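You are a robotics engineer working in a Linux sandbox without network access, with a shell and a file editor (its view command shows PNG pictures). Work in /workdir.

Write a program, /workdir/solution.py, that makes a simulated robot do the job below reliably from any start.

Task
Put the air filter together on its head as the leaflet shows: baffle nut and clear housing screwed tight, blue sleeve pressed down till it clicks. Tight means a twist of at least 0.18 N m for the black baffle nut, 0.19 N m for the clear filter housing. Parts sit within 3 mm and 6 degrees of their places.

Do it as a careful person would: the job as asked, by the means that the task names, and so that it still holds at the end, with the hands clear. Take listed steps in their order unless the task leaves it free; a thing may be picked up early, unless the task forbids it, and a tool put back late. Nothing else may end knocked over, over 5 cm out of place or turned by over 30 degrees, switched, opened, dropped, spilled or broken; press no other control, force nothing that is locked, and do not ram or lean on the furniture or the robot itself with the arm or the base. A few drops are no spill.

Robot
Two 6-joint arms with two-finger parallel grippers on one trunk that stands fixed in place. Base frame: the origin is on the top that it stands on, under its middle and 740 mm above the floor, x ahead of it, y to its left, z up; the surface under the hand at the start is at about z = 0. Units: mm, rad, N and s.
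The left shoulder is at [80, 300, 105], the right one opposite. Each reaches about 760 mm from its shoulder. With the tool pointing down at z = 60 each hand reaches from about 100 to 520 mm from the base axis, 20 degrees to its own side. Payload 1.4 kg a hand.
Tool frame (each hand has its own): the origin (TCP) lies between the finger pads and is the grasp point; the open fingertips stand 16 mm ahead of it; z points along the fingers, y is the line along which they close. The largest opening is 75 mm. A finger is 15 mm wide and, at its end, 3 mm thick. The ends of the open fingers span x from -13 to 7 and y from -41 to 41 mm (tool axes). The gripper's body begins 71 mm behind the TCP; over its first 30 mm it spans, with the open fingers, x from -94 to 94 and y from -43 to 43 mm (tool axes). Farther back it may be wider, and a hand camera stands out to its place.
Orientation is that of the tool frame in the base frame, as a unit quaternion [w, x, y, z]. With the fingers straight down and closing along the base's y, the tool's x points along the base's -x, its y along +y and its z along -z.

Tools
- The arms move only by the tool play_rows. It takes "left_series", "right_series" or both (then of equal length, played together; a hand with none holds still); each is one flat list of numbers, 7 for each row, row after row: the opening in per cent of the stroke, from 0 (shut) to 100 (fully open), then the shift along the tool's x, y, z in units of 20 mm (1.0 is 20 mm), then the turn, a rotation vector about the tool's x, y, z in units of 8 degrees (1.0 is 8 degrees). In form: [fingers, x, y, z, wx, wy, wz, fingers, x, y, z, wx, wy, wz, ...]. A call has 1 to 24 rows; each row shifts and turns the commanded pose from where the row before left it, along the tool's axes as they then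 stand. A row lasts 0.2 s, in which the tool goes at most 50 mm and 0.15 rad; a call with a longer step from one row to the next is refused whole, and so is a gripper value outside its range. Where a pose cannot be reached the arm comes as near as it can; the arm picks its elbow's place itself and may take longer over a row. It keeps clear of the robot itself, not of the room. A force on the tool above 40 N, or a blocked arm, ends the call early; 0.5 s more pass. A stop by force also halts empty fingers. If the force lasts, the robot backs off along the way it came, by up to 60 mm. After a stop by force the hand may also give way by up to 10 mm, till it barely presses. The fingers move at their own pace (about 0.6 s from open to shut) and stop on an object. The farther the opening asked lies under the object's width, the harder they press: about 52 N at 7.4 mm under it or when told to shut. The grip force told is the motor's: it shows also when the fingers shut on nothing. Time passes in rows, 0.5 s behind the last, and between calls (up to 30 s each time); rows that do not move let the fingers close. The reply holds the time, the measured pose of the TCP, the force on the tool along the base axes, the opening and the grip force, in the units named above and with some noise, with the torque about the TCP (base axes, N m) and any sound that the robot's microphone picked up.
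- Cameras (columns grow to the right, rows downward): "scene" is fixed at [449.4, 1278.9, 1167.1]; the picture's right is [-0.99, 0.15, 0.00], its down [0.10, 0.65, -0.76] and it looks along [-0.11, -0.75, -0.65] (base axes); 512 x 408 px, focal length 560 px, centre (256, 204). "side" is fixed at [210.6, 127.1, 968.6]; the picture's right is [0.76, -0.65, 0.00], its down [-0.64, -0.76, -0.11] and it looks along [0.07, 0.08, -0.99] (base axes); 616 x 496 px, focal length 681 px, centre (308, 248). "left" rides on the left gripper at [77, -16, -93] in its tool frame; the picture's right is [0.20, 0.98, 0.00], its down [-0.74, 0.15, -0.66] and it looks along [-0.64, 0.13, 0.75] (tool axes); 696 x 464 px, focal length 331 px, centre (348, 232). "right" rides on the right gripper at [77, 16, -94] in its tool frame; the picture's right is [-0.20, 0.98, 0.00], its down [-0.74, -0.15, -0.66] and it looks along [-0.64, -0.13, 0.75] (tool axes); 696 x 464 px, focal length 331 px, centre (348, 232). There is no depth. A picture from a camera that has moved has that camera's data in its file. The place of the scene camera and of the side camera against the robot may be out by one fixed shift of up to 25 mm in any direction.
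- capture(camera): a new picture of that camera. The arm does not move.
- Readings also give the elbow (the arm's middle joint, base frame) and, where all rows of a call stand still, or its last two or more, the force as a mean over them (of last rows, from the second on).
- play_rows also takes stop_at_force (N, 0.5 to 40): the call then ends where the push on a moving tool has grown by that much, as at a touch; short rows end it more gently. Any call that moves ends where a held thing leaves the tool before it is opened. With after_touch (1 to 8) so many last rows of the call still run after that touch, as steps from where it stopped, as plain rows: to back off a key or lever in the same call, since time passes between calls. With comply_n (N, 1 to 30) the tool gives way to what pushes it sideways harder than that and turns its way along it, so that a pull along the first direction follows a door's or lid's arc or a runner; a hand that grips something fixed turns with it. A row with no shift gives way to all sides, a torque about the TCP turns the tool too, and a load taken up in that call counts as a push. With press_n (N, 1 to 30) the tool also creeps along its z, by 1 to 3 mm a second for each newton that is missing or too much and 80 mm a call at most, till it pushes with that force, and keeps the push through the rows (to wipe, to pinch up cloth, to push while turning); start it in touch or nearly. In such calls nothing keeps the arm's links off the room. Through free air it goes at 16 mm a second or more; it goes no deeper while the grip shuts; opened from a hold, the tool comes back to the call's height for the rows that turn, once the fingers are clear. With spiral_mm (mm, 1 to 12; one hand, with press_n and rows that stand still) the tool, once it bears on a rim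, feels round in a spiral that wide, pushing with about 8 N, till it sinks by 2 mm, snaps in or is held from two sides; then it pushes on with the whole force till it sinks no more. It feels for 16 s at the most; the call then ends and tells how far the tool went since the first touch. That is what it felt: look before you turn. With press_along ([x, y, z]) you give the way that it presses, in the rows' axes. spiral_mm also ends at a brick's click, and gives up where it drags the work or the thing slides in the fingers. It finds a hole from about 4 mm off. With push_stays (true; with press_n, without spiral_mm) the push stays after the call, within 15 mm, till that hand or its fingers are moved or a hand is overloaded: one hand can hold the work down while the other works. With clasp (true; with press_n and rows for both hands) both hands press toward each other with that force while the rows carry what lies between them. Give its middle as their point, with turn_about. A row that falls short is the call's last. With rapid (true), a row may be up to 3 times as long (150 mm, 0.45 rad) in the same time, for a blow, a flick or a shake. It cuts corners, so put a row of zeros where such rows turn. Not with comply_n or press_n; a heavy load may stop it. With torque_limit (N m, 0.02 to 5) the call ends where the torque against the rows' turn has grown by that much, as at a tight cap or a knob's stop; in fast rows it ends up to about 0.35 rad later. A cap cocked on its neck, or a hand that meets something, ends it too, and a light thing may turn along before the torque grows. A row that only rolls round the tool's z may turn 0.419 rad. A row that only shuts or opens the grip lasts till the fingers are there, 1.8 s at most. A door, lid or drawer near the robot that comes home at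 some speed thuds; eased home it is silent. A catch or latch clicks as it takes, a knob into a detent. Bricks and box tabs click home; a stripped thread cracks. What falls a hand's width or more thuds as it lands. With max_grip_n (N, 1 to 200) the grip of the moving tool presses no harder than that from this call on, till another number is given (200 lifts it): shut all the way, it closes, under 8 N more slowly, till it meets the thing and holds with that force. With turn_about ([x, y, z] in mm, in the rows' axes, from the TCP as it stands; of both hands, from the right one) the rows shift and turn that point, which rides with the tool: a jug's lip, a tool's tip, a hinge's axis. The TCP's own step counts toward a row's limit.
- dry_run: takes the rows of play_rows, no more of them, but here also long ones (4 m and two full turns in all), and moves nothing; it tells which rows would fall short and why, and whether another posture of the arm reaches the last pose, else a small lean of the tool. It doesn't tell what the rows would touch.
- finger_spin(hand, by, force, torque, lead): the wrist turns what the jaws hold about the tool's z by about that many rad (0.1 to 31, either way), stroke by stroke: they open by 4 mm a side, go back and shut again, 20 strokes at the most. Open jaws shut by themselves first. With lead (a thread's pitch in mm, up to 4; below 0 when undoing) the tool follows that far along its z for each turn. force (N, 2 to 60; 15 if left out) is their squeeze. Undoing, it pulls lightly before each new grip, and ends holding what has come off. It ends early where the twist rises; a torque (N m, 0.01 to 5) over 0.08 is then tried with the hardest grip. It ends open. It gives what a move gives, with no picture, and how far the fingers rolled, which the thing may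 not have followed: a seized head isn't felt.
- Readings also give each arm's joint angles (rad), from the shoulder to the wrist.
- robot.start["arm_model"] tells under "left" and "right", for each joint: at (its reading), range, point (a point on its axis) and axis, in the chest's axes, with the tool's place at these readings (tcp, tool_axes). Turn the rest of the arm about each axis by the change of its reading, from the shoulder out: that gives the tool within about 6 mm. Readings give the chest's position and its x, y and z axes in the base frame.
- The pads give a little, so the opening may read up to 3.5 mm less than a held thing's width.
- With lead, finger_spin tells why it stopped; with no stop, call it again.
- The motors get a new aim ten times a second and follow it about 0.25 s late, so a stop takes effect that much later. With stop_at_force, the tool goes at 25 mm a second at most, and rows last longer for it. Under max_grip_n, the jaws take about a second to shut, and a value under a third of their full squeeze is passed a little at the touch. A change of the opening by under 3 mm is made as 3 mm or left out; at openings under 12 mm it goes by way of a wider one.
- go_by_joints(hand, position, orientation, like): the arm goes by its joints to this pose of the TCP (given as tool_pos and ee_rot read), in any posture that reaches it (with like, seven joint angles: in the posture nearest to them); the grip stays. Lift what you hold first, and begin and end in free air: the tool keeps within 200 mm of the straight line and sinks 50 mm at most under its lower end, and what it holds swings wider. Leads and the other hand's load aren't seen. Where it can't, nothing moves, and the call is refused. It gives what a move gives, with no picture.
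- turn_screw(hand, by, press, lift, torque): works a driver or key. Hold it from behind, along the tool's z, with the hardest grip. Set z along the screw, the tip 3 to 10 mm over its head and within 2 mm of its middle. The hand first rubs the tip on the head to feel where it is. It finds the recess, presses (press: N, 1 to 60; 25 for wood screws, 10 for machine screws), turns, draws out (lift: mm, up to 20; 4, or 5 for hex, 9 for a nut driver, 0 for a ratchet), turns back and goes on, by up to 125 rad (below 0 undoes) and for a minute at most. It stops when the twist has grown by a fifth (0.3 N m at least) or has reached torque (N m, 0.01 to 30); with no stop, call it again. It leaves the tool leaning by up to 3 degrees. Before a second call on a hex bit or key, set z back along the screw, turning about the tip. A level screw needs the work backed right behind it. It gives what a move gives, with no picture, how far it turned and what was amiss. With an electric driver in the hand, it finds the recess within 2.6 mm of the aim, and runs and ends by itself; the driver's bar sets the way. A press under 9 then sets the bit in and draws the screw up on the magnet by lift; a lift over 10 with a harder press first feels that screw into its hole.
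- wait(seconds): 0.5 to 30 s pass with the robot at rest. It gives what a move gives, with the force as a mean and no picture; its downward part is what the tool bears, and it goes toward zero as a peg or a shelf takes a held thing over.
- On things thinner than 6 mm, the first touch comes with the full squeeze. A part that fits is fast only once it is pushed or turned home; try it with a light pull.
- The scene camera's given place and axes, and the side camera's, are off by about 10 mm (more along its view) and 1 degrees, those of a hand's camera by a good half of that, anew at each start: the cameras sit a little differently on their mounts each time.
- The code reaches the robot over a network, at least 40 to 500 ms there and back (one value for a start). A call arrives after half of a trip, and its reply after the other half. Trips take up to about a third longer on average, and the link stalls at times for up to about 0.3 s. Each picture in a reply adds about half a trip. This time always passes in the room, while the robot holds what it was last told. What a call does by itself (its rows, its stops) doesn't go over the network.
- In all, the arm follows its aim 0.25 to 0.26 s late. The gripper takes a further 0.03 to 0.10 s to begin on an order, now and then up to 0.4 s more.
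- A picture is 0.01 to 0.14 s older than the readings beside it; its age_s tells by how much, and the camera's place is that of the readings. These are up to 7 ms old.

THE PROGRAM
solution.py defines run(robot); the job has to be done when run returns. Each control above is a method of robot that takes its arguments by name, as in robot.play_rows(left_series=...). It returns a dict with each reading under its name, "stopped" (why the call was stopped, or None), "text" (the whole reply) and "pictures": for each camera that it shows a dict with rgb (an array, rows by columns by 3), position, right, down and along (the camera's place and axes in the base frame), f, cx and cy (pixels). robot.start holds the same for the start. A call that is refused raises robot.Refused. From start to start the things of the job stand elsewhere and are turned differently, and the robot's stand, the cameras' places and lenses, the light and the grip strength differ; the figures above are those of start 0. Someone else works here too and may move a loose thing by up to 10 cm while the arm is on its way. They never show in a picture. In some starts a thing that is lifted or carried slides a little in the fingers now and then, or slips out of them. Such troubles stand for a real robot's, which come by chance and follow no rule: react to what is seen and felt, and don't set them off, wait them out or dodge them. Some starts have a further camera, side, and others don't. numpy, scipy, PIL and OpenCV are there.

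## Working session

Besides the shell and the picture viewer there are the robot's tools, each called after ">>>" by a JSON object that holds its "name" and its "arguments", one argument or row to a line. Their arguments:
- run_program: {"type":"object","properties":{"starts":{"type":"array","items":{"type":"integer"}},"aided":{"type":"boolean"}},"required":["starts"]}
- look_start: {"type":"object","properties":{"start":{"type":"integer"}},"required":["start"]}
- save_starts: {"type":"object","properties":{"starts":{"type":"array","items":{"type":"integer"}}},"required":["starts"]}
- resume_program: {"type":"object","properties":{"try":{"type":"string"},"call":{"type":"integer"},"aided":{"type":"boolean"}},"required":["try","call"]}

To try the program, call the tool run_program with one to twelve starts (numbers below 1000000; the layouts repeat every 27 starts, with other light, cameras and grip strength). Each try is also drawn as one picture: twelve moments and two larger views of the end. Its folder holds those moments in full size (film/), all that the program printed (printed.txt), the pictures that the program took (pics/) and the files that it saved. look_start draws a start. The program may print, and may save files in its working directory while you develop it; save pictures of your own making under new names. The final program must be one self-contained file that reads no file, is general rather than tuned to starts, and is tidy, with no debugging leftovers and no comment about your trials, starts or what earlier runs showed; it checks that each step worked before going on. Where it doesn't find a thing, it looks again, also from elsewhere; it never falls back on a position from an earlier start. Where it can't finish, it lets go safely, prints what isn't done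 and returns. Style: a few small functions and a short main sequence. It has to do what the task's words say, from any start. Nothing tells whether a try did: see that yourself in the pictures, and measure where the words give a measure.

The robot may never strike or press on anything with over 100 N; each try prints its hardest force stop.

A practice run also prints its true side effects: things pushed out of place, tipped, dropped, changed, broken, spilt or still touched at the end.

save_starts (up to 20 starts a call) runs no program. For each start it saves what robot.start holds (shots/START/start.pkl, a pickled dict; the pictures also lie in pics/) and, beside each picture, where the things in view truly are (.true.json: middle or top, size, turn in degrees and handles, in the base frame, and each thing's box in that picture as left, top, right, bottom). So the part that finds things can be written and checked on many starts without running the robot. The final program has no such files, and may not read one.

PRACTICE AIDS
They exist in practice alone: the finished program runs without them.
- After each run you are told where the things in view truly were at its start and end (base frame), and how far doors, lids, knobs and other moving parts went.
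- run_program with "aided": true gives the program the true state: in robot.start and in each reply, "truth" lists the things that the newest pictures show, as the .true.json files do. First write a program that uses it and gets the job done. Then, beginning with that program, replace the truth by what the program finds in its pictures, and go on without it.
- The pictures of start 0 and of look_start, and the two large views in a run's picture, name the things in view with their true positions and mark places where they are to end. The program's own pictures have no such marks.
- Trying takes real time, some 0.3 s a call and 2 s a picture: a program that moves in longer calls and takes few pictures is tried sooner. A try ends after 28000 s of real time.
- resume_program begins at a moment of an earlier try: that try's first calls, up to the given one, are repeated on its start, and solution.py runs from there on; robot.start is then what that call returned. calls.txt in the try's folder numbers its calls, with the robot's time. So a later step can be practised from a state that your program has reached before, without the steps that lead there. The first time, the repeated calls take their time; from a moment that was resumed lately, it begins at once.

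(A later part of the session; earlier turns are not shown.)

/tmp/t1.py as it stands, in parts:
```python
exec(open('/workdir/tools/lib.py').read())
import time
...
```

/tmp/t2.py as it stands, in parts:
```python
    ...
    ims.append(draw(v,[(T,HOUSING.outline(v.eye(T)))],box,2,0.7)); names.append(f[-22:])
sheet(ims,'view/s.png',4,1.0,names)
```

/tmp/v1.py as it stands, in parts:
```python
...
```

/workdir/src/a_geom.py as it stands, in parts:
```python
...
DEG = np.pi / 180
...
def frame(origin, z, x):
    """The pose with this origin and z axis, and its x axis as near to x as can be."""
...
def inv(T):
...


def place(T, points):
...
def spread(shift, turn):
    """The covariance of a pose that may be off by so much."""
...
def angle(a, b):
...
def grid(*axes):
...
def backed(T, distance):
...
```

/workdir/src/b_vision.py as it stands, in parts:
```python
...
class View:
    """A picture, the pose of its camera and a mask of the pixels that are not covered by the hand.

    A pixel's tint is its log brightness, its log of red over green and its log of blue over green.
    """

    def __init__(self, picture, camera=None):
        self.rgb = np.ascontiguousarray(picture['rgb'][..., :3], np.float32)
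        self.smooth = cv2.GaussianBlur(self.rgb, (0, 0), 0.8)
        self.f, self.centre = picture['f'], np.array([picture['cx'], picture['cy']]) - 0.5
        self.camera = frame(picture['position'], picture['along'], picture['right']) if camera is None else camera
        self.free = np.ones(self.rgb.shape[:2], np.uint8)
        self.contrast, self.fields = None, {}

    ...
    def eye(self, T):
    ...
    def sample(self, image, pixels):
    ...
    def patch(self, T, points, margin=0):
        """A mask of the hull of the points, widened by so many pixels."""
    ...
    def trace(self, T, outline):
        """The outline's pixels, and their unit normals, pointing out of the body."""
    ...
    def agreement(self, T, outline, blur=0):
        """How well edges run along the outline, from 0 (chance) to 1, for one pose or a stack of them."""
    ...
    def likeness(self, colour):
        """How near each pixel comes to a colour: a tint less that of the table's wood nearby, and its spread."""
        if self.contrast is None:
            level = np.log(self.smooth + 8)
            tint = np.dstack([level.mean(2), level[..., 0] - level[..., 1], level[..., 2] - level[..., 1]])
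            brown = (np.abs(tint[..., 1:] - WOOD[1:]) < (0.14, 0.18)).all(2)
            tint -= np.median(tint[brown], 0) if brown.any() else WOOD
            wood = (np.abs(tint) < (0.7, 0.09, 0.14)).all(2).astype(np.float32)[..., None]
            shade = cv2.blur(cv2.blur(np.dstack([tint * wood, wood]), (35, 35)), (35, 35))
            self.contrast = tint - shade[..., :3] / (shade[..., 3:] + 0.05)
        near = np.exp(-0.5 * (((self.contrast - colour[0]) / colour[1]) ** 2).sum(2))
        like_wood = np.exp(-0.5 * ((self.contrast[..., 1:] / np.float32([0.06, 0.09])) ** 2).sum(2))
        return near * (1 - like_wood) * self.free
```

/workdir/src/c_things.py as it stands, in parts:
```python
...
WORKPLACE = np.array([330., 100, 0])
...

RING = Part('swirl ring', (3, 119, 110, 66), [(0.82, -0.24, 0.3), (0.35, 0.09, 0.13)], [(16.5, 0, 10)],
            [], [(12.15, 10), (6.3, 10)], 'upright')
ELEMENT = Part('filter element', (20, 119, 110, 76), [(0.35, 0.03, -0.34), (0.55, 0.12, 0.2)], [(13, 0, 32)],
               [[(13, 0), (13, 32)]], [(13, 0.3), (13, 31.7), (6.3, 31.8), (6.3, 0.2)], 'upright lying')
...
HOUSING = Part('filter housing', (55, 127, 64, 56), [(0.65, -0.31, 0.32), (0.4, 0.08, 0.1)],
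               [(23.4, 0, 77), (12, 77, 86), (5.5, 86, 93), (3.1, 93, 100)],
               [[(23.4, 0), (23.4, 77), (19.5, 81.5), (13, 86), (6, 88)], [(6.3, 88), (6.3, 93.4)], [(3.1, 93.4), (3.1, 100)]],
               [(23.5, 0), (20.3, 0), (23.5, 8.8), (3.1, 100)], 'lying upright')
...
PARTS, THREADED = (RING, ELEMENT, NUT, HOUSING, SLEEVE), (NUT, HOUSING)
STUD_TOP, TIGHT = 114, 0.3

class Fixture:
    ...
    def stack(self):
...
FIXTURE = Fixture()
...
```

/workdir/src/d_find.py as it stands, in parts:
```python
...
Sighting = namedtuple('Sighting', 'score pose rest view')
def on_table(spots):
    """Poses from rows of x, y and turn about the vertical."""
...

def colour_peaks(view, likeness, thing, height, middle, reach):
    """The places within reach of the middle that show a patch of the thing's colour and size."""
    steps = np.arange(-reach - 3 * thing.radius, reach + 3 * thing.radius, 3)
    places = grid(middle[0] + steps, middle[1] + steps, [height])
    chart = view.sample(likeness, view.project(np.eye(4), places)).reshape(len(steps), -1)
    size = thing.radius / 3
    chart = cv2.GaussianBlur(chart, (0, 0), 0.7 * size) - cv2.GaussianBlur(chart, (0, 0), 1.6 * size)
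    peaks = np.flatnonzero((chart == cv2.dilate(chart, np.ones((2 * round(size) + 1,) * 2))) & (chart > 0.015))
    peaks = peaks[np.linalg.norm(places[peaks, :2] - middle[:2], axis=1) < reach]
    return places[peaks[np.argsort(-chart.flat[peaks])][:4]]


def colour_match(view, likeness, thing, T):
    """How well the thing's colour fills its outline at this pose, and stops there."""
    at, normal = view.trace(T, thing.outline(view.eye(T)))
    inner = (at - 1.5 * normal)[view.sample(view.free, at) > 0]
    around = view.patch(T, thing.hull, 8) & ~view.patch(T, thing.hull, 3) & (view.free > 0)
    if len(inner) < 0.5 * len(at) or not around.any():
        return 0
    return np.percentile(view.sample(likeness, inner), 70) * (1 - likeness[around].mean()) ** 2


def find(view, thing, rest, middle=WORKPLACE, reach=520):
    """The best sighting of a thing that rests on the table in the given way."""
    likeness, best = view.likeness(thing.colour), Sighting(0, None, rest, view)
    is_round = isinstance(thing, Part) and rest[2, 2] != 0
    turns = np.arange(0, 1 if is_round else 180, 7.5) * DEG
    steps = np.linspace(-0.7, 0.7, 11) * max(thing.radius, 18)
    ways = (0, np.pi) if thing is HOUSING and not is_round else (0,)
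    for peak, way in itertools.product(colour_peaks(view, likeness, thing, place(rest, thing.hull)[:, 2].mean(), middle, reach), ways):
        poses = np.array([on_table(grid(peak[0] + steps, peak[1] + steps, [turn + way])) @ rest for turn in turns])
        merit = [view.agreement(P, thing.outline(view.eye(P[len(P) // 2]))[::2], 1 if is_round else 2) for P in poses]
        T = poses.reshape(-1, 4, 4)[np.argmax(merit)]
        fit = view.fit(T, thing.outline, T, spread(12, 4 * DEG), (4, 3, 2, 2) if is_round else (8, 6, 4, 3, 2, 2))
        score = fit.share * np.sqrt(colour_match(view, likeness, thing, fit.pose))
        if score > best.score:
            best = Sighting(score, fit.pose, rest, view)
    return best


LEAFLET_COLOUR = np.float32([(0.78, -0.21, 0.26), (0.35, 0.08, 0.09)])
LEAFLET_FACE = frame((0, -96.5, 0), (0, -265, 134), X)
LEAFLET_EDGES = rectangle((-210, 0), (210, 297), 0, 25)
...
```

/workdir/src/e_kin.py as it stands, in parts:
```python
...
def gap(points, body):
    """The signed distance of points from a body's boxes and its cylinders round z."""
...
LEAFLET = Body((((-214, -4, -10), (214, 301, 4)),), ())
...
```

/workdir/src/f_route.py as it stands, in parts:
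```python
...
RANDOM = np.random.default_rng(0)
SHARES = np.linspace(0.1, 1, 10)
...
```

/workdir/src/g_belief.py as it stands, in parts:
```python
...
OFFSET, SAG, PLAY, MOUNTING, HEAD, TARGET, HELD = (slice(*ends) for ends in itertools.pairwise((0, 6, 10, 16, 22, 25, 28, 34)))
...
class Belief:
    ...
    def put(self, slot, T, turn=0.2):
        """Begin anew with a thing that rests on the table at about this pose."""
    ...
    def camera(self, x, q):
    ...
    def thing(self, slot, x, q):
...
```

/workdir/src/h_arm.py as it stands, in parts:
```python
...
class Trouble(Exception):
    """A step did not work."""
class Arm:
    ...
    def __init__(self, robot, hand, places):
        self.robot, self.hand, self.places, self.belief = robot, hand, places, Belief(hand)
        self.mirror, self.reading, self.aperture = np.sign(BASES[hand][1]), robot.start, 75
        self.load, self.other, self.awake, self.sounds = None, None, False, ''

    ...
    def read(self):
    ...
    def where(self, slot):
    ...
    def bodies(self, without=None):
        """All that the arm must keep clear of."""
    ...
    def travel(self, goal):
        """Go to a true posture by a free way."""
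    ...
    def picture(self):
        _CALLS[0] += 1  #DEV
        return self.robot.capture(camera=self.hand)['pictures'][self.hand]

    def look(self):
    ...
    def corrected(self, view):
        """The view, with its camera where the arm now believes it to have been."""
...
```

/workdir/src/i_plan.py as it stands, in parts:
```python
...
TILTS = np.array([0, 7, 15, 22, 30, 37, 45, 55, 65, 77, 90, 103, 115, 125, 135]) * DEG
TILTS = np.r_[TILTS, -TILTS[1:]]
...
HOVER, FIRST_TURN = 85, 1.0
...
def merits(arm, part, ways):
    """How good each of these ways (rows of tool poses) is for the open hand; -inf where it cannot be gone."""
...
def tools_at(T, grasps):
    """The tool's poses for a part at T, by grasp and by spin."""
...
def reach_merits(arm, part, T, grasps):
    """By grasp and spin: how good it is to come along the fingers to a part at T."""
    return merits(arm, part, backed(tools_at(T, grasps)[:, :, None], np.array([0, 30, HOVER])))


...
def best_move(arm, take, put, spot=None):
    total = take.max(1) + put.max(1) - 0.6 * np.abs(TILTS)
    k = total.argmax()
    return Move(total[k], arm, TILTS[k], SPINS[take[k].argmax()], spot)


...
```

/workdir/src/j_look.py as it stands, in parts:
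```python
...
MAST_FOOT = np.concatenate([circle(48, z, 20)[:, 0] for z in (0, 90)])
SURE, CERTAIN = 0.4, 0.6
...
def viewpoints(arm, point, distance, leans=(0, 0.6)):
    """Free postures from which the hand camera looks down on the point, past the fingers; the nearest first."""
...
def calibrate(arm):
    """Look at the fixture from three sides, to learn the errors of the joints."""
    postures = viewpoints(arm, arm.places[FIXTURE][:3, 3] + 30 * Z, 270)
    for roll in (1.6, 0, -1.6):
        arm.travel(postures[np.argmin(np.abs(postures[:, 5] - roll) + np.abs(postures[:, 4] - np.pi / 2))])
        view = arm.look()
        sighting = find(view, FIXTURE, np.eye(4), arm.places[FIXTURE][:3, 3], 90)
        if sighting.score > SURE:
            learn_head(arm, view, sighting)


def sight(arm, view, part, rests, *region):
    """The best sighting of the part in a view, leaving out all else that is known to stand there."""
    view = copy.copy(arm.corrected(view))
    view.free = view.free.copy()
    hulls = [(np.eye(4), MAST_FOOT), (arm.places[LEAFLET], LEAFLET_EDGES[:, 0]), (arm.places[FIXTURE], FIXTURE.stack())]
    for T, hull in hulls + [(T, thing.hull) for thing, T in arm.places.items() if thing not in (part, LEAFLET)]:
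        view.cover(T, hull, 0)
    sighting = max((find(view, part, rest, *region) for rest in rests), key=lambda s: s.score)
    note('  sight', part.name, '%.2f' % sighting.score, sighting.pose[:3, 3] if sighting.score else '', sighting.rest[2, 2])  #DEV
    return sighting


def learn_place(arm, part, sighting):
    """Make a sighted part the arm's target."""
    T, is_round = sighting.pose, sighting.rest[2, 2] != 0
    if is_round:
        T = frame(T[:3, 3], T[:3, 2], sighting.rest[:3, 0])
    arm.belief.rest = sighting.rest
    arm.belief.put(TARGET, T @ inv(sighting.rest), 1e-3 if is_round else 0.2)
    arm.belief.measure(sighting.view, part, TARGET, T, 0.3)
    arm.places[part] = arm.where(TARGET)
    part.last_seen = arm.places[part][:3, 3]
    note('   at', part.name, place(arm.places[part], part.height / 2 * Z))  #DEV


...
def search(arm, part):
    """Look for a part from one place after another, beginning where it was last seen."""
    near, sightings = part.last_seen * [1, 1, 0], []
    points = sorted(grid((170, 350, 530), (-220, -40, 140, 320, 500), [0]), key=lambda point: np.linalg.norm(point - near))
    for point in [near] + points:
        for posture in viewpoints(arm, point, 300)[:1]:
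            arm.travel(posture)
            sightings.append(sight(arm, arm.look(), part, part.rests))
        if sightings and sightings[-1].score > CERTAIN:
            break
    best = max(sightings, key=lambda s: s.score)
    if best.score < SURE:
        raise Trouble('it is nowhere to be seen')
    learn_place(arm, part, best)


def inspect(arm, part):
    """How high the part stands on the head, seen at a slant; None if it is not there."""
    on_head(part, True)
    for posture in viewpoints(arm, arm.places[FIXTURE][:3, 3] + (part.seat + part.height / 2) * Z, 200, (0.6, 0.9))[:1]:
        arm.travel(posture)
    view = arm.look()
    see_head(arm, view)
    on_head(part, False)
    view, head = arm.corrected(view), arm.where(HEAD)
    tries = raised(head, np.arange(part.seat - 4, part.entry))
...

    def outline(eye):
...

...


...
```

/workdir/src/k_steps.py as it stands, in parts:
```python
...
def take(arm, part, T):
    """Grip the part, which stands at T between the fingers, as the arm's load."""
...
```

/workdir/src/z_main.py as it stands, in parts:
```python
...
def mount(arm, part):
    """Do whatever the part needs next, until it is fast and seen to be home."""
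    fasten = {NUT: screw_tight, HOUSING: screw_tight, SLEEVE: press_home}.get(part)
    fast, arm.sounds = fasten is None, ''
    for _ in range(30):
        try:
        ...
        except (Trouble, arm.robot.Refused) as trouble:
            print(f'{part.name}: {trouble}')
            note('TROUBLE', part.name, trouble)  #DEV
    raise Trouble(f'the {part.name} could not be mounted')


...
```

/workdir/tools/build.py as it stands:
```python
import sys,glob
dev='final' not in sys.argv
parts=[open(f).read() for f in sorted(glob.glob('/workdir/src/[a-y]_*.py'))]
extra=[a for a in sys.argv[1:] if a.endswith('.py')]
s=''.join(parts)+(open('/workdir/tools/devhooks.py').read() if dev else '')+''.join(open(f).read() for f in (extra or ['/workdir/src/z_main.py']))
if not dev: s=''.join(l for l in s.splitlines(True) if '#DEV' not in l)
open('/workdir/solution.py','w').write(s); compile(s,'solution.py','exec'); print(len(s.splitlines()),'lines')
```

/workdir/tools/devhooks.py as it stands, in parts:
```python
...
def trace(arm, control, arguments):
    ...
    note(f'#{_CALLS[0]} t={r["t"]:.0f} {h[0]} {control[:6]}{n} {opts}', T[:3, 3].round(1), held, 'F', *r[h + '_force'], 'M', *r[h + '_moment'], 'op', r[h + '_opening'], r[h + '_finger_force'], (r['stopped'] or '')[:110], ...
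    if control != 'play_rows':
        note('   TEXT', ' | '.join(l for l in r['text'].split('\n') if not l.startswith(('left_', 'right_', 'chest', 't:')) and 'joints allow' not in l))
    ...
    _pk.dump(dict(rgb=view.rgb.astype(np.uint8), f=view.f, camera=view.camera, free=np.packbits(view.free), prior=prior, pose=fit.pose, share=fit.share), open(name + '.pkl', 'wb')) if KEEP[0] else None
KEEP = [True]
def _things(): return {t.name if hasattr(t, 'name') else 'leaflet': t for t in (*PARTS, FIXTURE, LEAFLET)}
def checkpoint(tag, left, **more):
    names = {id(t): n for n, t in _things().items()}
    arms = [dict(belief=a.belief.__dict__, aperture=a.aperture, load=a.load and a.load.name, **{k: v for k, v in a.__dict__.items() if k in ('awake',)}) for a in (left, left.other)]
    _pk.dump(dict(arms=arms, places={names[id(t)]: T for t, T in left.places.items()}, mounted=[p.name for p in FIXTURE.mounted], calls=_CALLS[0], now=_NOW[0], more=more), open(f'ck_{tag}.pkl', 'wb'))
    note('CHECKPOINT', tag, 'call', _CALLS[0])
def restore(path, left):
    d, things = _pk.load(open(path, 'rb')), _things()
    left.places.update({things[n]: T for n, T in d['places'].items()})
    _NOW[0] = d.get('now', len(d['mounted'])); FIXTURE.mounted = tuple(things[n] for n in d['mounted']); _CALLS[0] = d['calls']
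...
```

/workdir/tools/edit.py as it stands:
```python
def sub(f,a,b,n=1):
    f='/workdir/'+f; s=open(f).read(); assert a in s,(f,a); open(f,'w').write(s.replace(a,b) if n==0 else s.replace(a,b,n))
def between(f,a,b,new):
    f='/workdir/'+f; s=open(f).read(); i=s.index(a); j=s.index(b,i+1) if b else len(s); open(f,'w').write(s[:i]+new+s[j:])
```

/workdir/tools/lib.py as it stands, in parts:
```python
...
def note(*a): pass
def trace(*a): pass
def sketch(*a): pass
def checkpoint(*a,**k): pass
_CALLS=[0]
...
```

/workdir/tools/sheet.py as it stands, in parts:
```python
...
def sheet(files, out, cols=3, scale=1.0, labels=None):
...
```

View /workdir/view/s.png

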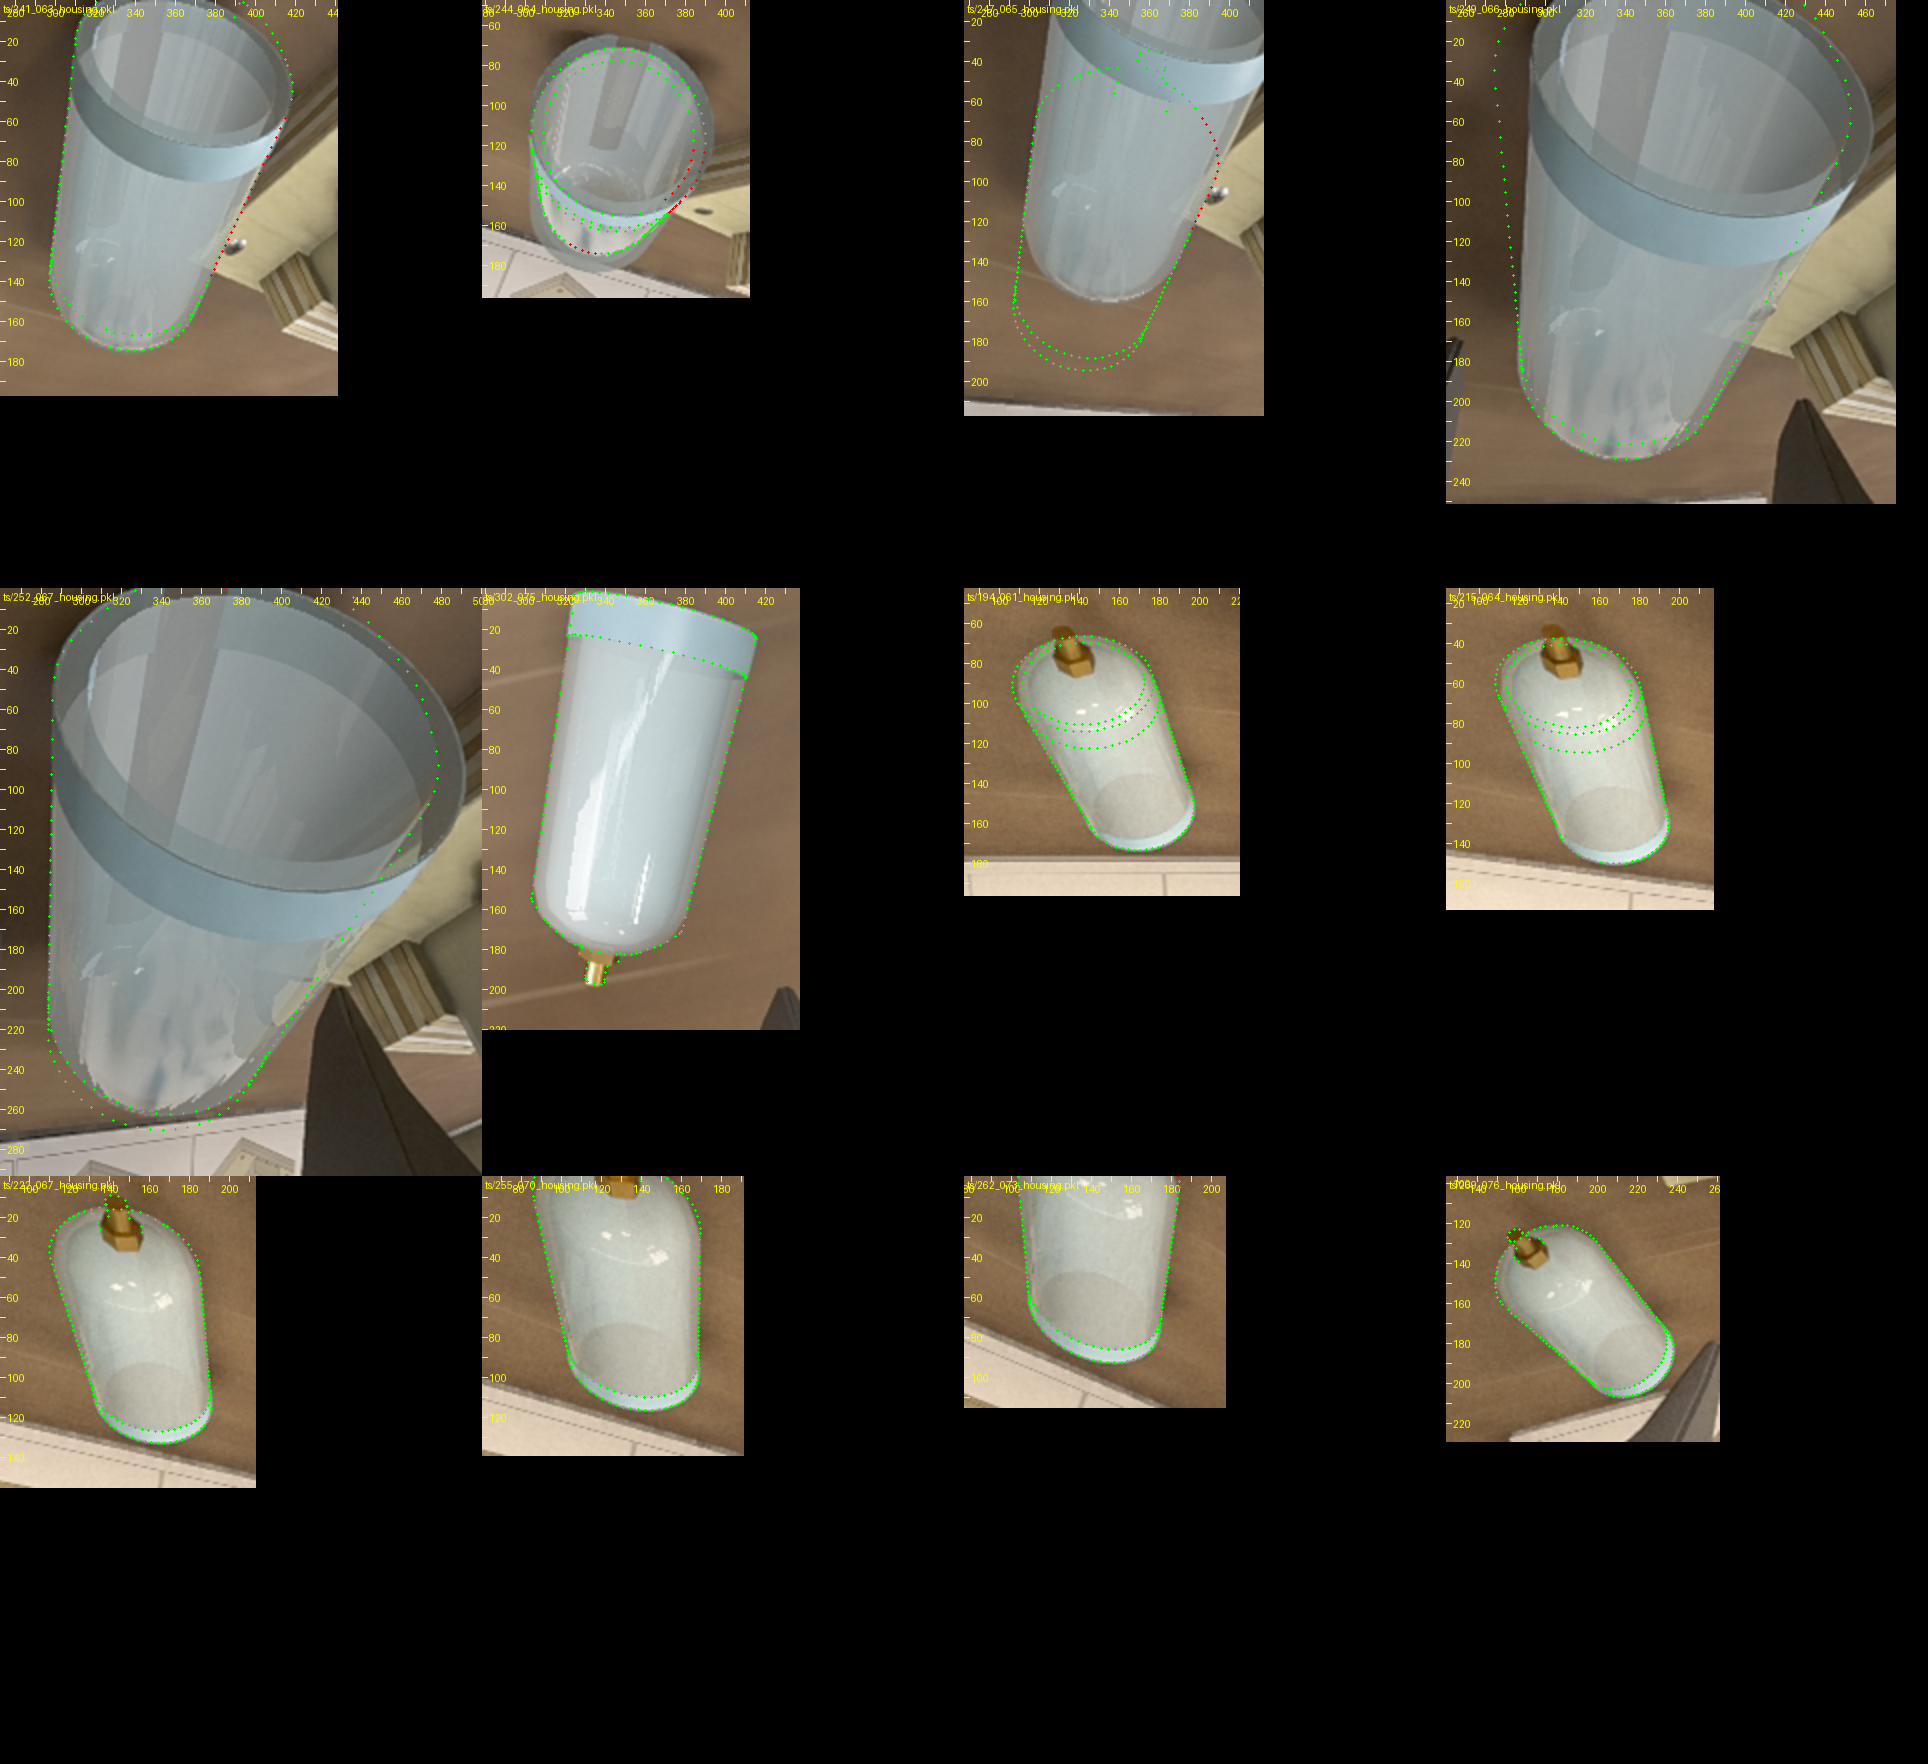

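```bash
cd /workdir; cat > /tmp/e.py <<'E'
exec(open('/workdir/tools/edit.py').read())
between('src/d_find.py','def find(view','LEAFLET_COLOUR =','''def candidates(view, thing, rest, peak):
    """A few poses round a colour peak whose outlines run best along the picture's edges."""
    step = max(thing.radius, 18) / 7
    across = np.arange(-5, 6) * step
    along = np.arange(-11, 12) * step if thing is HOUSING and not is_round(thing, rest) else across
    turns = np.arange(0, 1 if is_round(thing, rest) else 360 if thing is HOUSING else 180, 7.5) * DEG
    poses = on_table(grid(peak[:1], peak[1:2], turns))[:, None] @ on_table(grid(along, across, [0])) @ rest
    blur = int(np.clip(0.5 * step * view.f / np.linalg.norm(peak - view.camera[:3, 3]), 1, 4))
    merit = np.ravel([view.agreement(P, thing.outline(view.eye(P[len(P) // 2]))[::3], blur) for P in poses])
    poses = poses.reshape(-1, 4, 4)
    for _ in range(1 if len(turns) == 1 else 4):
        T = poses[merit.argmax()]
        merit[np.linalg.norm(place(poses, thing.hull[:1])[:, 0] - place(T, thing.hull[0]), axis=1) < 2.5 * step] = -1
        yield T, (4 * blur, 3 * blur, 2 * blur, 3, 2, 2)


def find(view, thing, rest, middle=WORKPLACE, reach=520):
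    """The best sighting of a thing that rests on the table in the given way."""
    likeness, best = view.likeness(thing.colour), Sighting(0, None, rest, view)
    for peak in colour_peaks(view, likeness, thing, place(rest, thing.hull)[:, 2].mean(), middle, reach):
        for T, reaches in candidates(view, thing, rest, peak):
            fit = view.fit(T, thing.outline, T, spread(12, 4 * DEG), reaches)
            score = fit.share * np.sqrt(colour_match(view, likeness, thing, fit.pose))
            if score > best.score:
                best = Sighting(score, fit.pose, rest, view)
    return best


''')
sub('src/d_find.py','def colour_peaks','''def is_round(thing, rest):
    return thing is not FIXTURE and rest[2, 2] != 0


def colour_peaks''')
sub('src/j_look.py','''    T, is_round = sighting.pose, sighting.rest[2, 2] != 0
    if is_round:
        T = frame(T[:3, 3], T[:3, 2], sighting.rest[:3, 0])
    arm.belief.rest = sighting.rest
    arm.belief.put(TARGET, T @ inv(sighting.rest), 1e-3 if is_round else 0.2)''','''    T, rest = sighting.pose, sighting.rest
    if is_round(part, rest):
        T = frame(T[:3, 3], T[:3, 2], rest[:3, 0])
    arm.belief.rest = rest
    arm.belief.put(TARGET, T @ inv(rest), 1e-3 if is_round(part, rest) else 0.2)''')
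sub('/tmp/t2.py'[0:0]+'../tmp/t2.py',"sheet(ims,'view/s.png',4,1.0,names)","sheet(ims,'view/s.png',6,0.6,names)")
E
python3 /tmp/e.py; time python3 /tmp/t2.py runs/020_start228/fits/{241,244,247,249,252,302}_*housing.pkl runs/020_start224/fits/{194,215,222,255,262,269}_*housing.pkl
```

```text
runs/020_start228/fits/241_063_housing.pkl 0.55 share 0.65 colour 0.69 [320.84  54.08  22.72] [ 0.98 -0.19 -0.02]
runs/020_start228/fits/244_064_housing.pkl 0.50 share 0.58 colour 0.73 [323.03  54.11  18.3 ] [ 0.98 -0.17 -0.1 ]
runs/020_start228/fits/247_065_housing.pkl 0.54 share 0.70 colour 0.60 [319.77  54.71  23.67] [ 0.98 -0.18 -0.03]
runs/020_start228/fits/249_066_housing.pkl 0.42 share 0.58 colour 0.53 [297.51  58.26  24.37] [-0.98  0.18  0.04]
runs/020_start228/fits/252_067_housing.pkl 0.49 share 0.64 colour 0.59 [320.2   53.66  23.62] [ 0.98 -0.2  -0.  ]
runs/020_start228/fits/302_075_housing.pkl 0.56 share 0.69 colour 0.62 [413.17 439.79  22.55] [-0.39  0.92  0.  ]
runs/020_start224/fits/194_061_housing.pkl 0.39 share 0.63 colour 0.37 [266.75 -81.25  24.36] [-0.74  0.68  0.01]
runs/020_start224/fits/215_064_housing.pkl 0.39 share 0.65 colour 0.37 [266.57 -81.22  24.31] [-0.74  0.68  0.01]
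runs/020_start224/fits/222_067_housing.pkl 0.42 share 0.68 colour 0.37 [265.42 -79.9   24.6 ] [-0.75  0.66 -0.03]
runs/020_start224/fits/255_070_housing.pkl 0.64 share 0.80 colour 0.64 [259.78 -74.89  24.05] [-0.75  0.67 -0.01]
runs/020_start224/fits/262_073_housing.pkl 0.70 share 0.84 colour 0.69 [259.14 -74.25  24.17] [-0.75  0.67 -0.02]
runs/020_start224/fits/269_076_housing.pkl 0.61 share 0.82 colour 0.56 [259.96 -75.31  23.48] [-0.75  0.67 -0.01]
real	0m9.194s
user	0m9.278s
sys	0m0.080s
```

View /workdir/view/s.png

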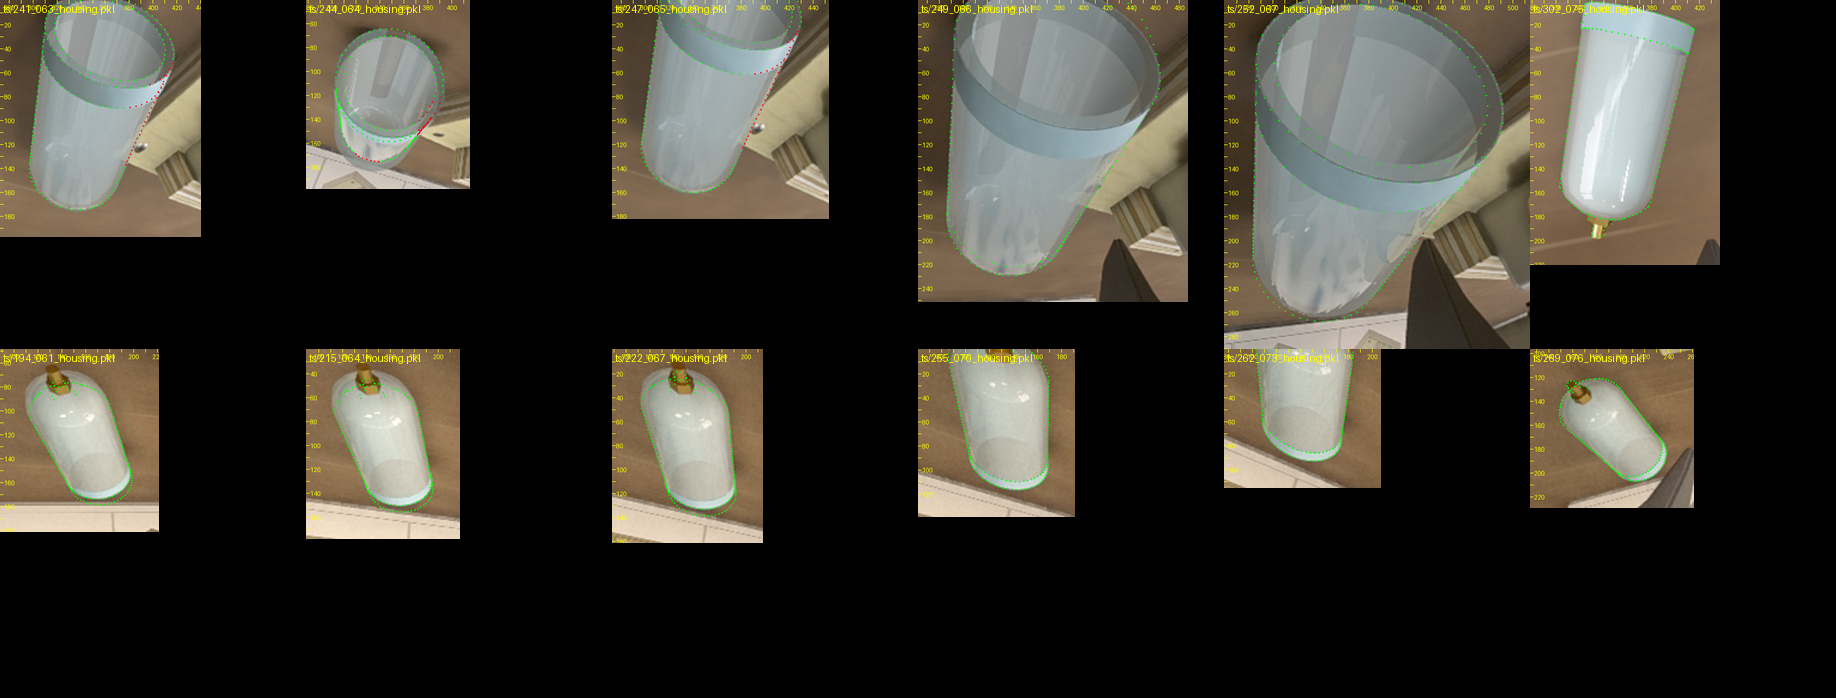

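```bash
cd /workdir; cat > /tmp/e.py <<'E'
exec(open('/workdir/tools/edit.py').read())
between('src/d_find.py','def colour_match','def candidates','''def colour_match(view, likeness, thing, T):
    """How well the thing's colour fills its outline at this pose, and stops there."""
    at, normal = view.trace(T, thing.outline(view.eye(T)))
    seen, wall = view.sample(view.free, at) > 0, 5 * view.f / np.linalg.norm(view.eye(T))
    around = view.patch(T, thing.hull, 8) & ~view.patch(T, thing.hull, 3) & (view.free > 0)
    if seen.mean() < 0.5 or not around.any():
        return 0
    inner = np.maximum(*(view.sample(likeness, (at - depth * normal)[seen]) for depth in (1.5, wall if thing is HOUSING else 1.5)))
    return np.percentile(inner, 70) * (1 - likeness[around].mean()) ** 2


''')
between('src/d_find.py','        yield T, (4','LEAFLET_COLOUR =','''        yield view.fit(T, thing.outline, T, spread(12, 4 * DEG), (4 * blur, 3 * blur, 2 * blur, 3, 2, 2))


def find(view, thing, rest, middle=WORKPLACE, reach=520):
    """The best sighting of a thing that rests on the table in the given way."""
    likeness, best = view.likeness(thing.colour), Sighting(0, None, rest, view)
    for peak in colour_peaks(view, likeness, thing, place(rest, thing.hull)[:, 2].mean(), middle, reach):
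        fits = list(candidates(view, thing, rest, peak))
        for fit, shift in itertools.product(list(fits), (-COLLAR, COLLAR) if thing is HOUSING else ()):
            T = backed(fit.pose, shift)
            fits.append(view.fit(T, thing.outline, T, spread(6, 4 * DEG), (4, 3, 2, 2)))
        fit = max(fits, key=lambda fit: fit.share)
        score = fit.share * np.sqrt(colour_match(view, likeness, thing, fit.pose))
        if score > best.score:
            best = Sighting(score, fit.pose, rest, view)
    return best


''')
sub('src/d_find.py','"""A few poses round a colour peak whose outlines run best along the picture\'s edges."""','"""Fits from the few poses round a colour peak whose outlines run best along the picture\'s edges."""')
sub('src/c_things.py','STUD_TOP, TIGHT = 114, 0.3','STUD_TOP, COLLAR, TIGHT = 114, 8.8, 0.3')
E
python3 /tmp/e.py; time python3 /tmp/t2.py runs/020_start228/fits/{241,244,247,249,252,302}_*housing.pkl runs/020_start224/fits/{194,215,222,255,262,269}_*housing.pkl; python3 /tmp/t2.py runs/020_start2{16,20,31}/fits/*housing.pkl | awk '{print $1,$2,$4,$6,$7,$8,$9,$10,$11,$12,$13,$14}' | sed 's/runs.020_//'
```

```text
runs/020_start228/fits/241_063_housing.pkl 0.63 share 0.65 colour 0.90 [320.84  54.08  22.72] [ 0.98 -0.19 -0.02]
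runs/020_start228/fits/244_064_housing.pkl 0.56 share 0.61 colour 0.83 [320.53  52.55  21.24] [ 0.98 -0.21 -0.06]
runs/020_start228/fits/247_065_housing.pkl 0.66 share 0.70 colour 0.90 [319.77  54.71  23.67] [ 0.98 -0.18 -0.03]
runs/020_start228/fits/249_066_housing.pkl 0.52 share 0.58 colour 0.79 [297.51  58.26  24.37] [-0.98  0.18  0.04]
runs/020_start228/fits/252_067_housing.pkl 0.57 share 0.64 colour 0.80 [320.2   53.66  23.62] [ 0.98 -0.2  -0.  ]
runs/020_start228/fits/302_075_housing.pkl 0.64 share 0.69 colour 0.81 [413.17 439.79  22.55] [-0.39  0.92  0.  ]
runs/020_start224/fits/194_061_housing.pkl 0.55 share 0.80 colour 0.48 [259.7  -75.22  23.97] [-0.75  0.66 -0.01]
runs/020_start224/fits/215_064_housing.pkl 0.60 share 0.83 colour 0.51 [259.53 -75.09  23.99] [-0.75  0.67 -0.01]
runs/020_start224/fits/222_067_housing.pkl 0.64 share 0.84 colour 0.57 [259.65 -74.79  24.31] [-0.75  0.67 -0.01]
runs/020_start224/fits/255_070_housing.pkl 0.68 share 0.80 colour 0.72 [259.6  -74.74  24.04] [-0.75  0.66 -0.02]
runs/020_start224/fits/262_073_housing.pkl 0.73 share 0.85 colour 0.75 [259.26 -74.4   24.1 ] [-0.75  0.67 -0.01]
runs/020_start224/fits/269_076_housing.pkl 0.75 share 0.82 colour 0.84 [259.96 -75.31  23.48] [-0.75  0.67 -0.01]
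start216/fits/025_007_housing.pkl 0.75 0.81 0.87 [197.34 -7.1 17.36] [ 1. -0.04 -0.02] 
start216/fits/178_053_housing.pkl 0.64 0.69 0.86 [199.61 -3.4 24.96] [ 1. -0.03 -0.01] 
start216/fits/181_054_housing.pkl 0.58 0.64 0.85 [201.4 -3.3 24.32] [ 1. -0.03 -0.01] 
start216/fits/184_055_housing.pkl 0.57 0.61 0.86 [201.44 -3.64 23.78] [ 1. -0.02 -0. ]
start216/fits/190_056_housing.pkl 0.26 0.41 0.39 [224.52 13.13 27. ] [ 0.02 0.99 -0.12]
start216/fits/190_057_housing.pkl 0.18 0.29 0.43 [184.28 0.35 17.58] [-0.22 -0.97 -0.03]  
start216/fits/192_058_housing.pkl 0.09 0.19 0.24 [365.8 239.36 35.43] [0.32 0.95 0.02]  
start216/fits/192_059_housing.pkl 0.10 0.22 0.19 [365.99 232.07 30.03] [ 0.41 0.91 -0. ]
start216/fits/199_060_housing.pkl 0.53 0.67 0.62 [383.27 279.98 22.85] [-0.37 -0.93 -0.01]  
start216/fits/201_061_housing.pkl 0.67 0.76 0.78 [382.65 281.28 23.78] [-0.37 -0.93 -0.02]  
start216/fits/203_062_housing.pkl 0.68 0.74 0.83 [382.78 280.27 23.59] [-0.37 -0.93 -0.01]  
start216/fits/210_063_housing.pkl 0.11 0.23 0.22 [387.59 250.43 38.51] [-0.46 -0.89 0.08]  
start216/fits/210_064_housing.pkl 0.11 0.23 0.22 [387.59 250.44 38.52] [-0.46 -0.89 0.08]  
real	0m11.991s
user	0m12.049s
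sys	0m0.126s
Traceback (most recent call last):
ValueError: not enough values to unpack (expected 2, got 0)

During handling of the above exception, another exception occurred:

Traceback (most recent call last):
  File "/tmp/t2.py", line 6, in <module>
    fit=v.fit(T,HOUSING.outline,T,spread(1,1*DEG),(2,))
  File "/workdir/src/b_vision.py", line 152, in fit
    x, stiff = twist(inv(prior) @ T), inv(doubt)
                     ~~~^^^^^^^
  File "/workdir/src/a_geom.py", line 43, in inv
    return np.linalg.inv(T)
           ~~~~~~~~~~~~~^^^
numpy.linalg.LinAlgError: 0-dimensional array given. Array must be at least two-dimensional
```

```bash
cd /workdir; cat > /tmp/e.py <<'E'
exec(open('/workdir/tools/edit.py').read())
# colour-only covering
sub('src/b_vision.py',"self.contrast, self.fields = None, {}","self.contrast, self.fields, self.known = None, {}, False")
sub('src/b_vision.py',"return near * (1 - like_wood) * self.free","return np.where(self.known, 0, near * (1 - like_wood) * self.free)")
sub('src/b_vision.py','''"""A picture, the pose of its camera and a mask of the pixels that are not covered by the hand.
''','''"""A picture, the pose of its camera, and masks of the pixels that are free of the hand or show known things.
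''')
between('src/j_look.py','    view = copy.copy(arm.corrected(view))','    sighting = max((find','''    hulls = [(np.eye(4), MAST_FOOT), (arm.places[LEAFLET], LEAFLET_EDGES[:, 0]), (arm.places[FIXTURE], FIXTURE.stack())]
    hulls += [(T, thing.hull) for thing, T in arm.places.items() if thing not in (part, LEAFLET)]
    view.known = np.any([arm.corrected(view).patch(T, hull) for T, hull in hulls], 0)
''')
sub('src/j_look.py',"    note('  sight', part.name,","    keep(view, part, sighting)  #DEV\n    note('  sight', part.name,")
between('src/j_look.py','    near, sightings = part.last_seen','def inspect','''    near, sightings = part.last_seen * [1, 1, 0], []
    points = sorted(grid((170, 350, 530), (-220, -40, 140, 320, 500), [0]), key=lambda point: np.linalg.norm(point - near))
    for point in [near] + points:
        for posture in viewpoints(arm, point, 300)[:1]:
            arm.travel(posture)
            sighting = sight(arm, arm.look(), part, part.rests)
            sightings += [sighting] * (sighting.score > SURE)
        if sum(s.score for s in sightings if np.linalg.norm((s.pose - sightings[-1].pose)[:3, 3]) < 25) > CERTAIN:
            break
    if not sightings:
        raise Trouble('it is nowhere to be seen')
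    learn_place(arm, part, max(sightings, key=lambda s: s.score))


''')
sub('src/j_look.py',"sightings += [sighting] * (sighting.score > SURE)","if sighting.score > SURE:\n                sightings.append(sighting)")
sub('src/c_things.py',"(3, 119, 110, 66)","(3, 119, 98, 66)")
sub('src/c_things.py',"(20, 119, 110, 76)","(20, 119, 98, 76)")
# line of sight and variety
sub('src/i_plan.py','''    """By grasp and spin: how good it is to come along the fingers to a part at T."""
    return merits(arm, part, backed(tools_at(T, grasps)[:, :, None], np.array([0, 30, HOVER])))
''','''    """By grasp and spin: how good it is to come along the fingers to a part at T, and to see it meanwhile."""
    tools = tools_at(T, grasps)
    line = place(tools, 16 * Z + np.outer(SHARES[:6], arm.belief.mount[:3, 3] - 16 * Z))
    view = np.minimum.reduce([gap(place(inv(B), line), body).min(-1) for body, B in arm.bodies(part)])
    return merits(arm, part, backed(tools[:, :, None], np.array([0, 30, HOVER]))) - np.clip(10 - view, 0, 15) / 4
''')
sub('src/i_plan.py','''    total = take.max(1) + put.max(1) - 0.6 * np.abs(TILTS)
''','''    take = take - arm.setbacks / 4 * RANDOM.exponential(size=take.shape[0])[:, None] - arm.setbacks / 4 * RANDOM.exponential(size=take.shape[1])
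    total = take.max(1) + put.max(1) - 0.6 * np.abs(TILTS)
''')
sub('src/h_arm.py',"self.load, self.other, self.awake, self.sounds = None, None, False, ''","self.load, self.other, self.awake, self.sounds, self.setbacks = None, None, False, '', 0")
sub('src/z_main.py',"    fast, arm.sounds = fasten is None, ''","    fast, arm.sounds, arm.setbacks = fasten is None, '', 0")
sub('src/z_main.py',"            print(f'{part.name}: {trouble}')\n","            print(f'{part.name}: {trouble}')\n            arm.setbacks += 1\n")
sub('tools/devhooks.py',"KEEP = [True]","""KEEP = [True]
def keep(view, part, s):
    if _CALLS[0] < 27: return
    _os.makedirs('fits', exist_ok=True)
    _pk.dump(dict(rgb=view.rgb.astype(np.uint8), f=view.f, camera=view.camera, free=np.packbits(view.free), known=np.packbits(view.known), prior=s.pose, pose=s.pose, share=s.score), open(f'fits/{_CALLS[0]:03d}_sight_{part.name.split()[-1]}.pkl', 'wb'))
_TRUE = {}
def tell_truth(arm):
    tr = arm.robot_truth if hasattr(arm, 'robot_truth') else None
    for t in tr or (): _TRUE[t['name']] = t
    return tr""")
sub('tools/lib.py',"def trace(*a): pass","def trace(*a): pass\ndef keep(*a): pass")
E
python3 /tmp/e.py; python3 /tmp/t1.py "range(0,27)"; python3 -c "
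import json;print(json.dumps(json.load(open('/workdir/shots/3/pics/000_side.true.json')))[:1500])"
```

```text
 0 |  -3.2    7      |  -2.7    7      |  -2.5    7      (-7,252) |  -7.1  -90 viaL (-7,240) |  -3.9   22      (-7,240) 1s
 1 |  -3.2    7      |  -2.6    7      |  -2.5    7      (-7,252) |  -9.5  115 viaL (-7,240) |  -2.7   30      (-7,240) 1s
 2 |  -3.3    7      |  -2.6    7      |  -2.5    7      (0,228) |  -3.3   65      (0,228) |  -2.8   37      (-7,252) 0s
 3 |  -3.5   22      |  -2.6   15      |  -2.6    7      (0,240) |  -3.3   55      (0,240) |  -2.7   30      (0,240) 0s
 4 |  -3.3    7      |  -2.5   15      |  -2.7   22      (0,228) |  -9.1  103 viaL (0,228) |  -2.7   30      (0,228) 0s
 5 |  -3.7   37      |  -3.2    7      |  -3.7   22      (0,240) |  -4.6   65      (0,240) |  -2.7   30      (0,240) 0s
 6 |  -3.6    7      |  -2.5   15      |  -2.6   15      (0,240) |  -8.9   77      (0,240) |  -2.7   30      (0,240) 0s
 7 |  -3.3    7      |  -2.5   15      |  -2.6   15      (0,240) |  -4.3   77      (0,240) |  -2.7   30      (0,240) 0s
 8 |  -3.3    7      |  -2.5   15      |  -2.6    7      (0,240) |  -5.1  -45 viaU (0,240) |  -2.7   30      (0,240) 0s
 9 |  -3.3    7      |  -2.6   15      |  -2.6   15      (0,240) |  -3.9   77      (0,240) |  -2.7   30      (0,240) 0s
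10 |  -3.2    7      |  -2.5    7      |  -2.6    7      (0,240) |  -5.5   65      (0,240) |  -2.7   30      (0,240) 0s
11 |  -3.3   15      |  -2.9    7      |  -2.7   22      (0,228) |  -5.1  -45 viaU (0,228) |  -2.7   30      (0,228) 0s
12 |  -3.3   15      |  -2.5   15      |  -2.6   15      (0,240) | -10.2  103 viaL (0,240) |  -2.7   30      (0,240) 1s
13 |  -3.3   15      |  -2.5   15      |  -2.6    7      (0,240) |  -4.1   77      (0,240) |  -2.7   30      (0,240) 0s
14 |  -3.3    7      |  -2.6   15      |  -2.6    7      (0,228) |  -3.9   65      (0,228) |  -2.7   30      (0,228) 0s
15 |  -3.2    7      |  -2.5    7      |  -3.9   -7      (0,240) |  -2.9   55      (-7,240) |  -2.7   30      (-7,240) 0s
16 |  -3.3   15      |  -2.6   15      |  -2.6   15      (0,228) |  -4.3   77      (0,228) |  -2.7   30      (0,228) 0s
17 |  -3.6   15      |  -2.5    7      |  -2.5    7      (0,240) |  -4.1   55      (0,240) |  -2.7   30      (0,240) 0s
18 |  -3.3    7      |  -2.5   15      |  -2.6   15      (0,240) |  -5.1  -45 viaU (0,240) |  -2.8   22      (0,240) 1s
19 |  -3.6   30      |  -2.5   15      |  -2.6   15      (0,240) |  -7.1  103 viaL (0,228) |  -2.7   30      (0,228) 0s
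20 |  -3.3    7      |  -2.6   15      |  -2.6   15      (0,240) |  -6.8   90 viaL (0,240) |  -2.8   45      (0,240) 0s
21 |  -3.3    7      |  -2.5    7      |  -2.5    7      (-7,252) |  -5.6  -55 viaL (-7,252) |  -2.7   30      (-7,252) 1s
22 |  -3.3    7      |  -2.5   15      |  -2.7   15      (0,228) |  -3.9   65      (0,228) |  -2.7   30      (-7,240) 0s
23 |  -3.2    7      |  -2.5    7      |  -2.5    7      (0,240) |  -7.5   65      (-7,240) |  -3.1   22      (-7,240) 0s
24 |  -3.3    7      |  -2.5   15      |  -2.7   22      (0,228) |  -7.8  115 viaL (0,228) |  -2.7   30      (0,228) 0s
25 |  -3.3    7      |  -2.5   15      |  -2.6   15      (0,228) |  -5.5  -45 viaL (0,228) |  -2.7   30      (0,228) 0s
26 |  -3.5   22      |  -2.7   22      |  -inf    0 Rl     (37,144) |  -4.1   77      (22,144) |  -2.8   37      (30,156) 0s
{"time_s": 0.0, "things": [{"name": "white swirl ring", "centre": [560.0, 381.0, 5.0], "size": [34.0, 32.0, 10.0], "yaw": 166.0, "tilt": 0, "foot_top_z": [0.0, 10.0], "box": [177, 213, 193, 229]}, {"name": "bronze filter element", "centre": [255.0, -129.0, 16.0], "size": [26.0, 25.0, 32.0], "yaw": 67.0, "tilt": 0, "foot_top_z": [0.0, 32.0], "box": [442, 169, 456, 185]}, {"name": "black baffle nut", "centre": [236.0, 301.0, 6.0], "size": [32.0, 30.0, 12.0], "yaw": 148.0, "tilt": 0, "foot_top_z": [0.0, 12.0], "box": [301, 299, 316, 315]}, {"name": "clear filter housing", "centre": [234.0, 169.0, 23.0], "size": [47.0, 46.0, 100.0], "yaw": 154.0, "tilt": 90, "foot_top_z": [0.0, 46.0], "box": [356, 249, 382, 276]}, {"name": "blue guard sleeve", "centre": [400.0, 44.0, 31.0], "size": [55.0, 54.0, 62.0], "yaw": 19.0, "tilt": 0, "foot_top_z": [0.0, 62.0], "box": [335, 158, 362, 193]}, {"name": "filter leaflet", "centre": [619.0, -14.0, 133.0],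 "size": [420.0, 193.0, 265.0], "yaw": -143.0, "tilt": 0, "foot_top_z": [0.0, 265.0], "box": [206, 0, 412, 154]}]}
```

```bash
cd /workdir; cat > /tmp/e.py <<'E'
exec(open('/workdir/tools/edit.py').read())
sub('src/h_arm.py',"        _CALLS[0] += 1  #DEV\n","        _CALLS[0] += 1  #DEV\n        return spy(self, self.robot.capture(camera=self.hand))['pictures'][self.hand]  #DEV\n")
between('tools/devhooks.py','def tell_truth','def _things','''def spy(arm, reply):
    for t in reply.get('truth') or ():
        _TRUE[t['name']] = t
        if arm.load is not None and t['name'].endswith(arm.load.name) and FIXTURE.mounted:
            stud = [v for k, v in _TRUE.items() if k.endswith(FIXTURE.mounted[-1].name)]
            d = np.array(t['centre']) - np.array(stud[0]['centre']) * [1, 1, 0]
            held = arm.where(HELD); b = place(held, arm.load.height / 2 * Z) - arm.where(HEAD)[:3, 3]
            if np.hypot(*d[:2]) < 30: note('    TRUTH middle', d, 'tilt', t['tilt'], 'believed', b.round(1), 'tilt %.1f' % (angle(held[:3, 2], Z) / DEG), 'lower face', (held[:3, 3] - arm.where(HEAD)[:3, 3]).round(1))
    return reply
''')
sub('tools/devhooks.py',"    if control != 'play_rows':","    spy(arm, r)\n    if control != 'play_rows':")
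E
python3 /tmp/e.py; rm -f resume.txt; python3 tools/build.py
```

```text
1444 lines
```

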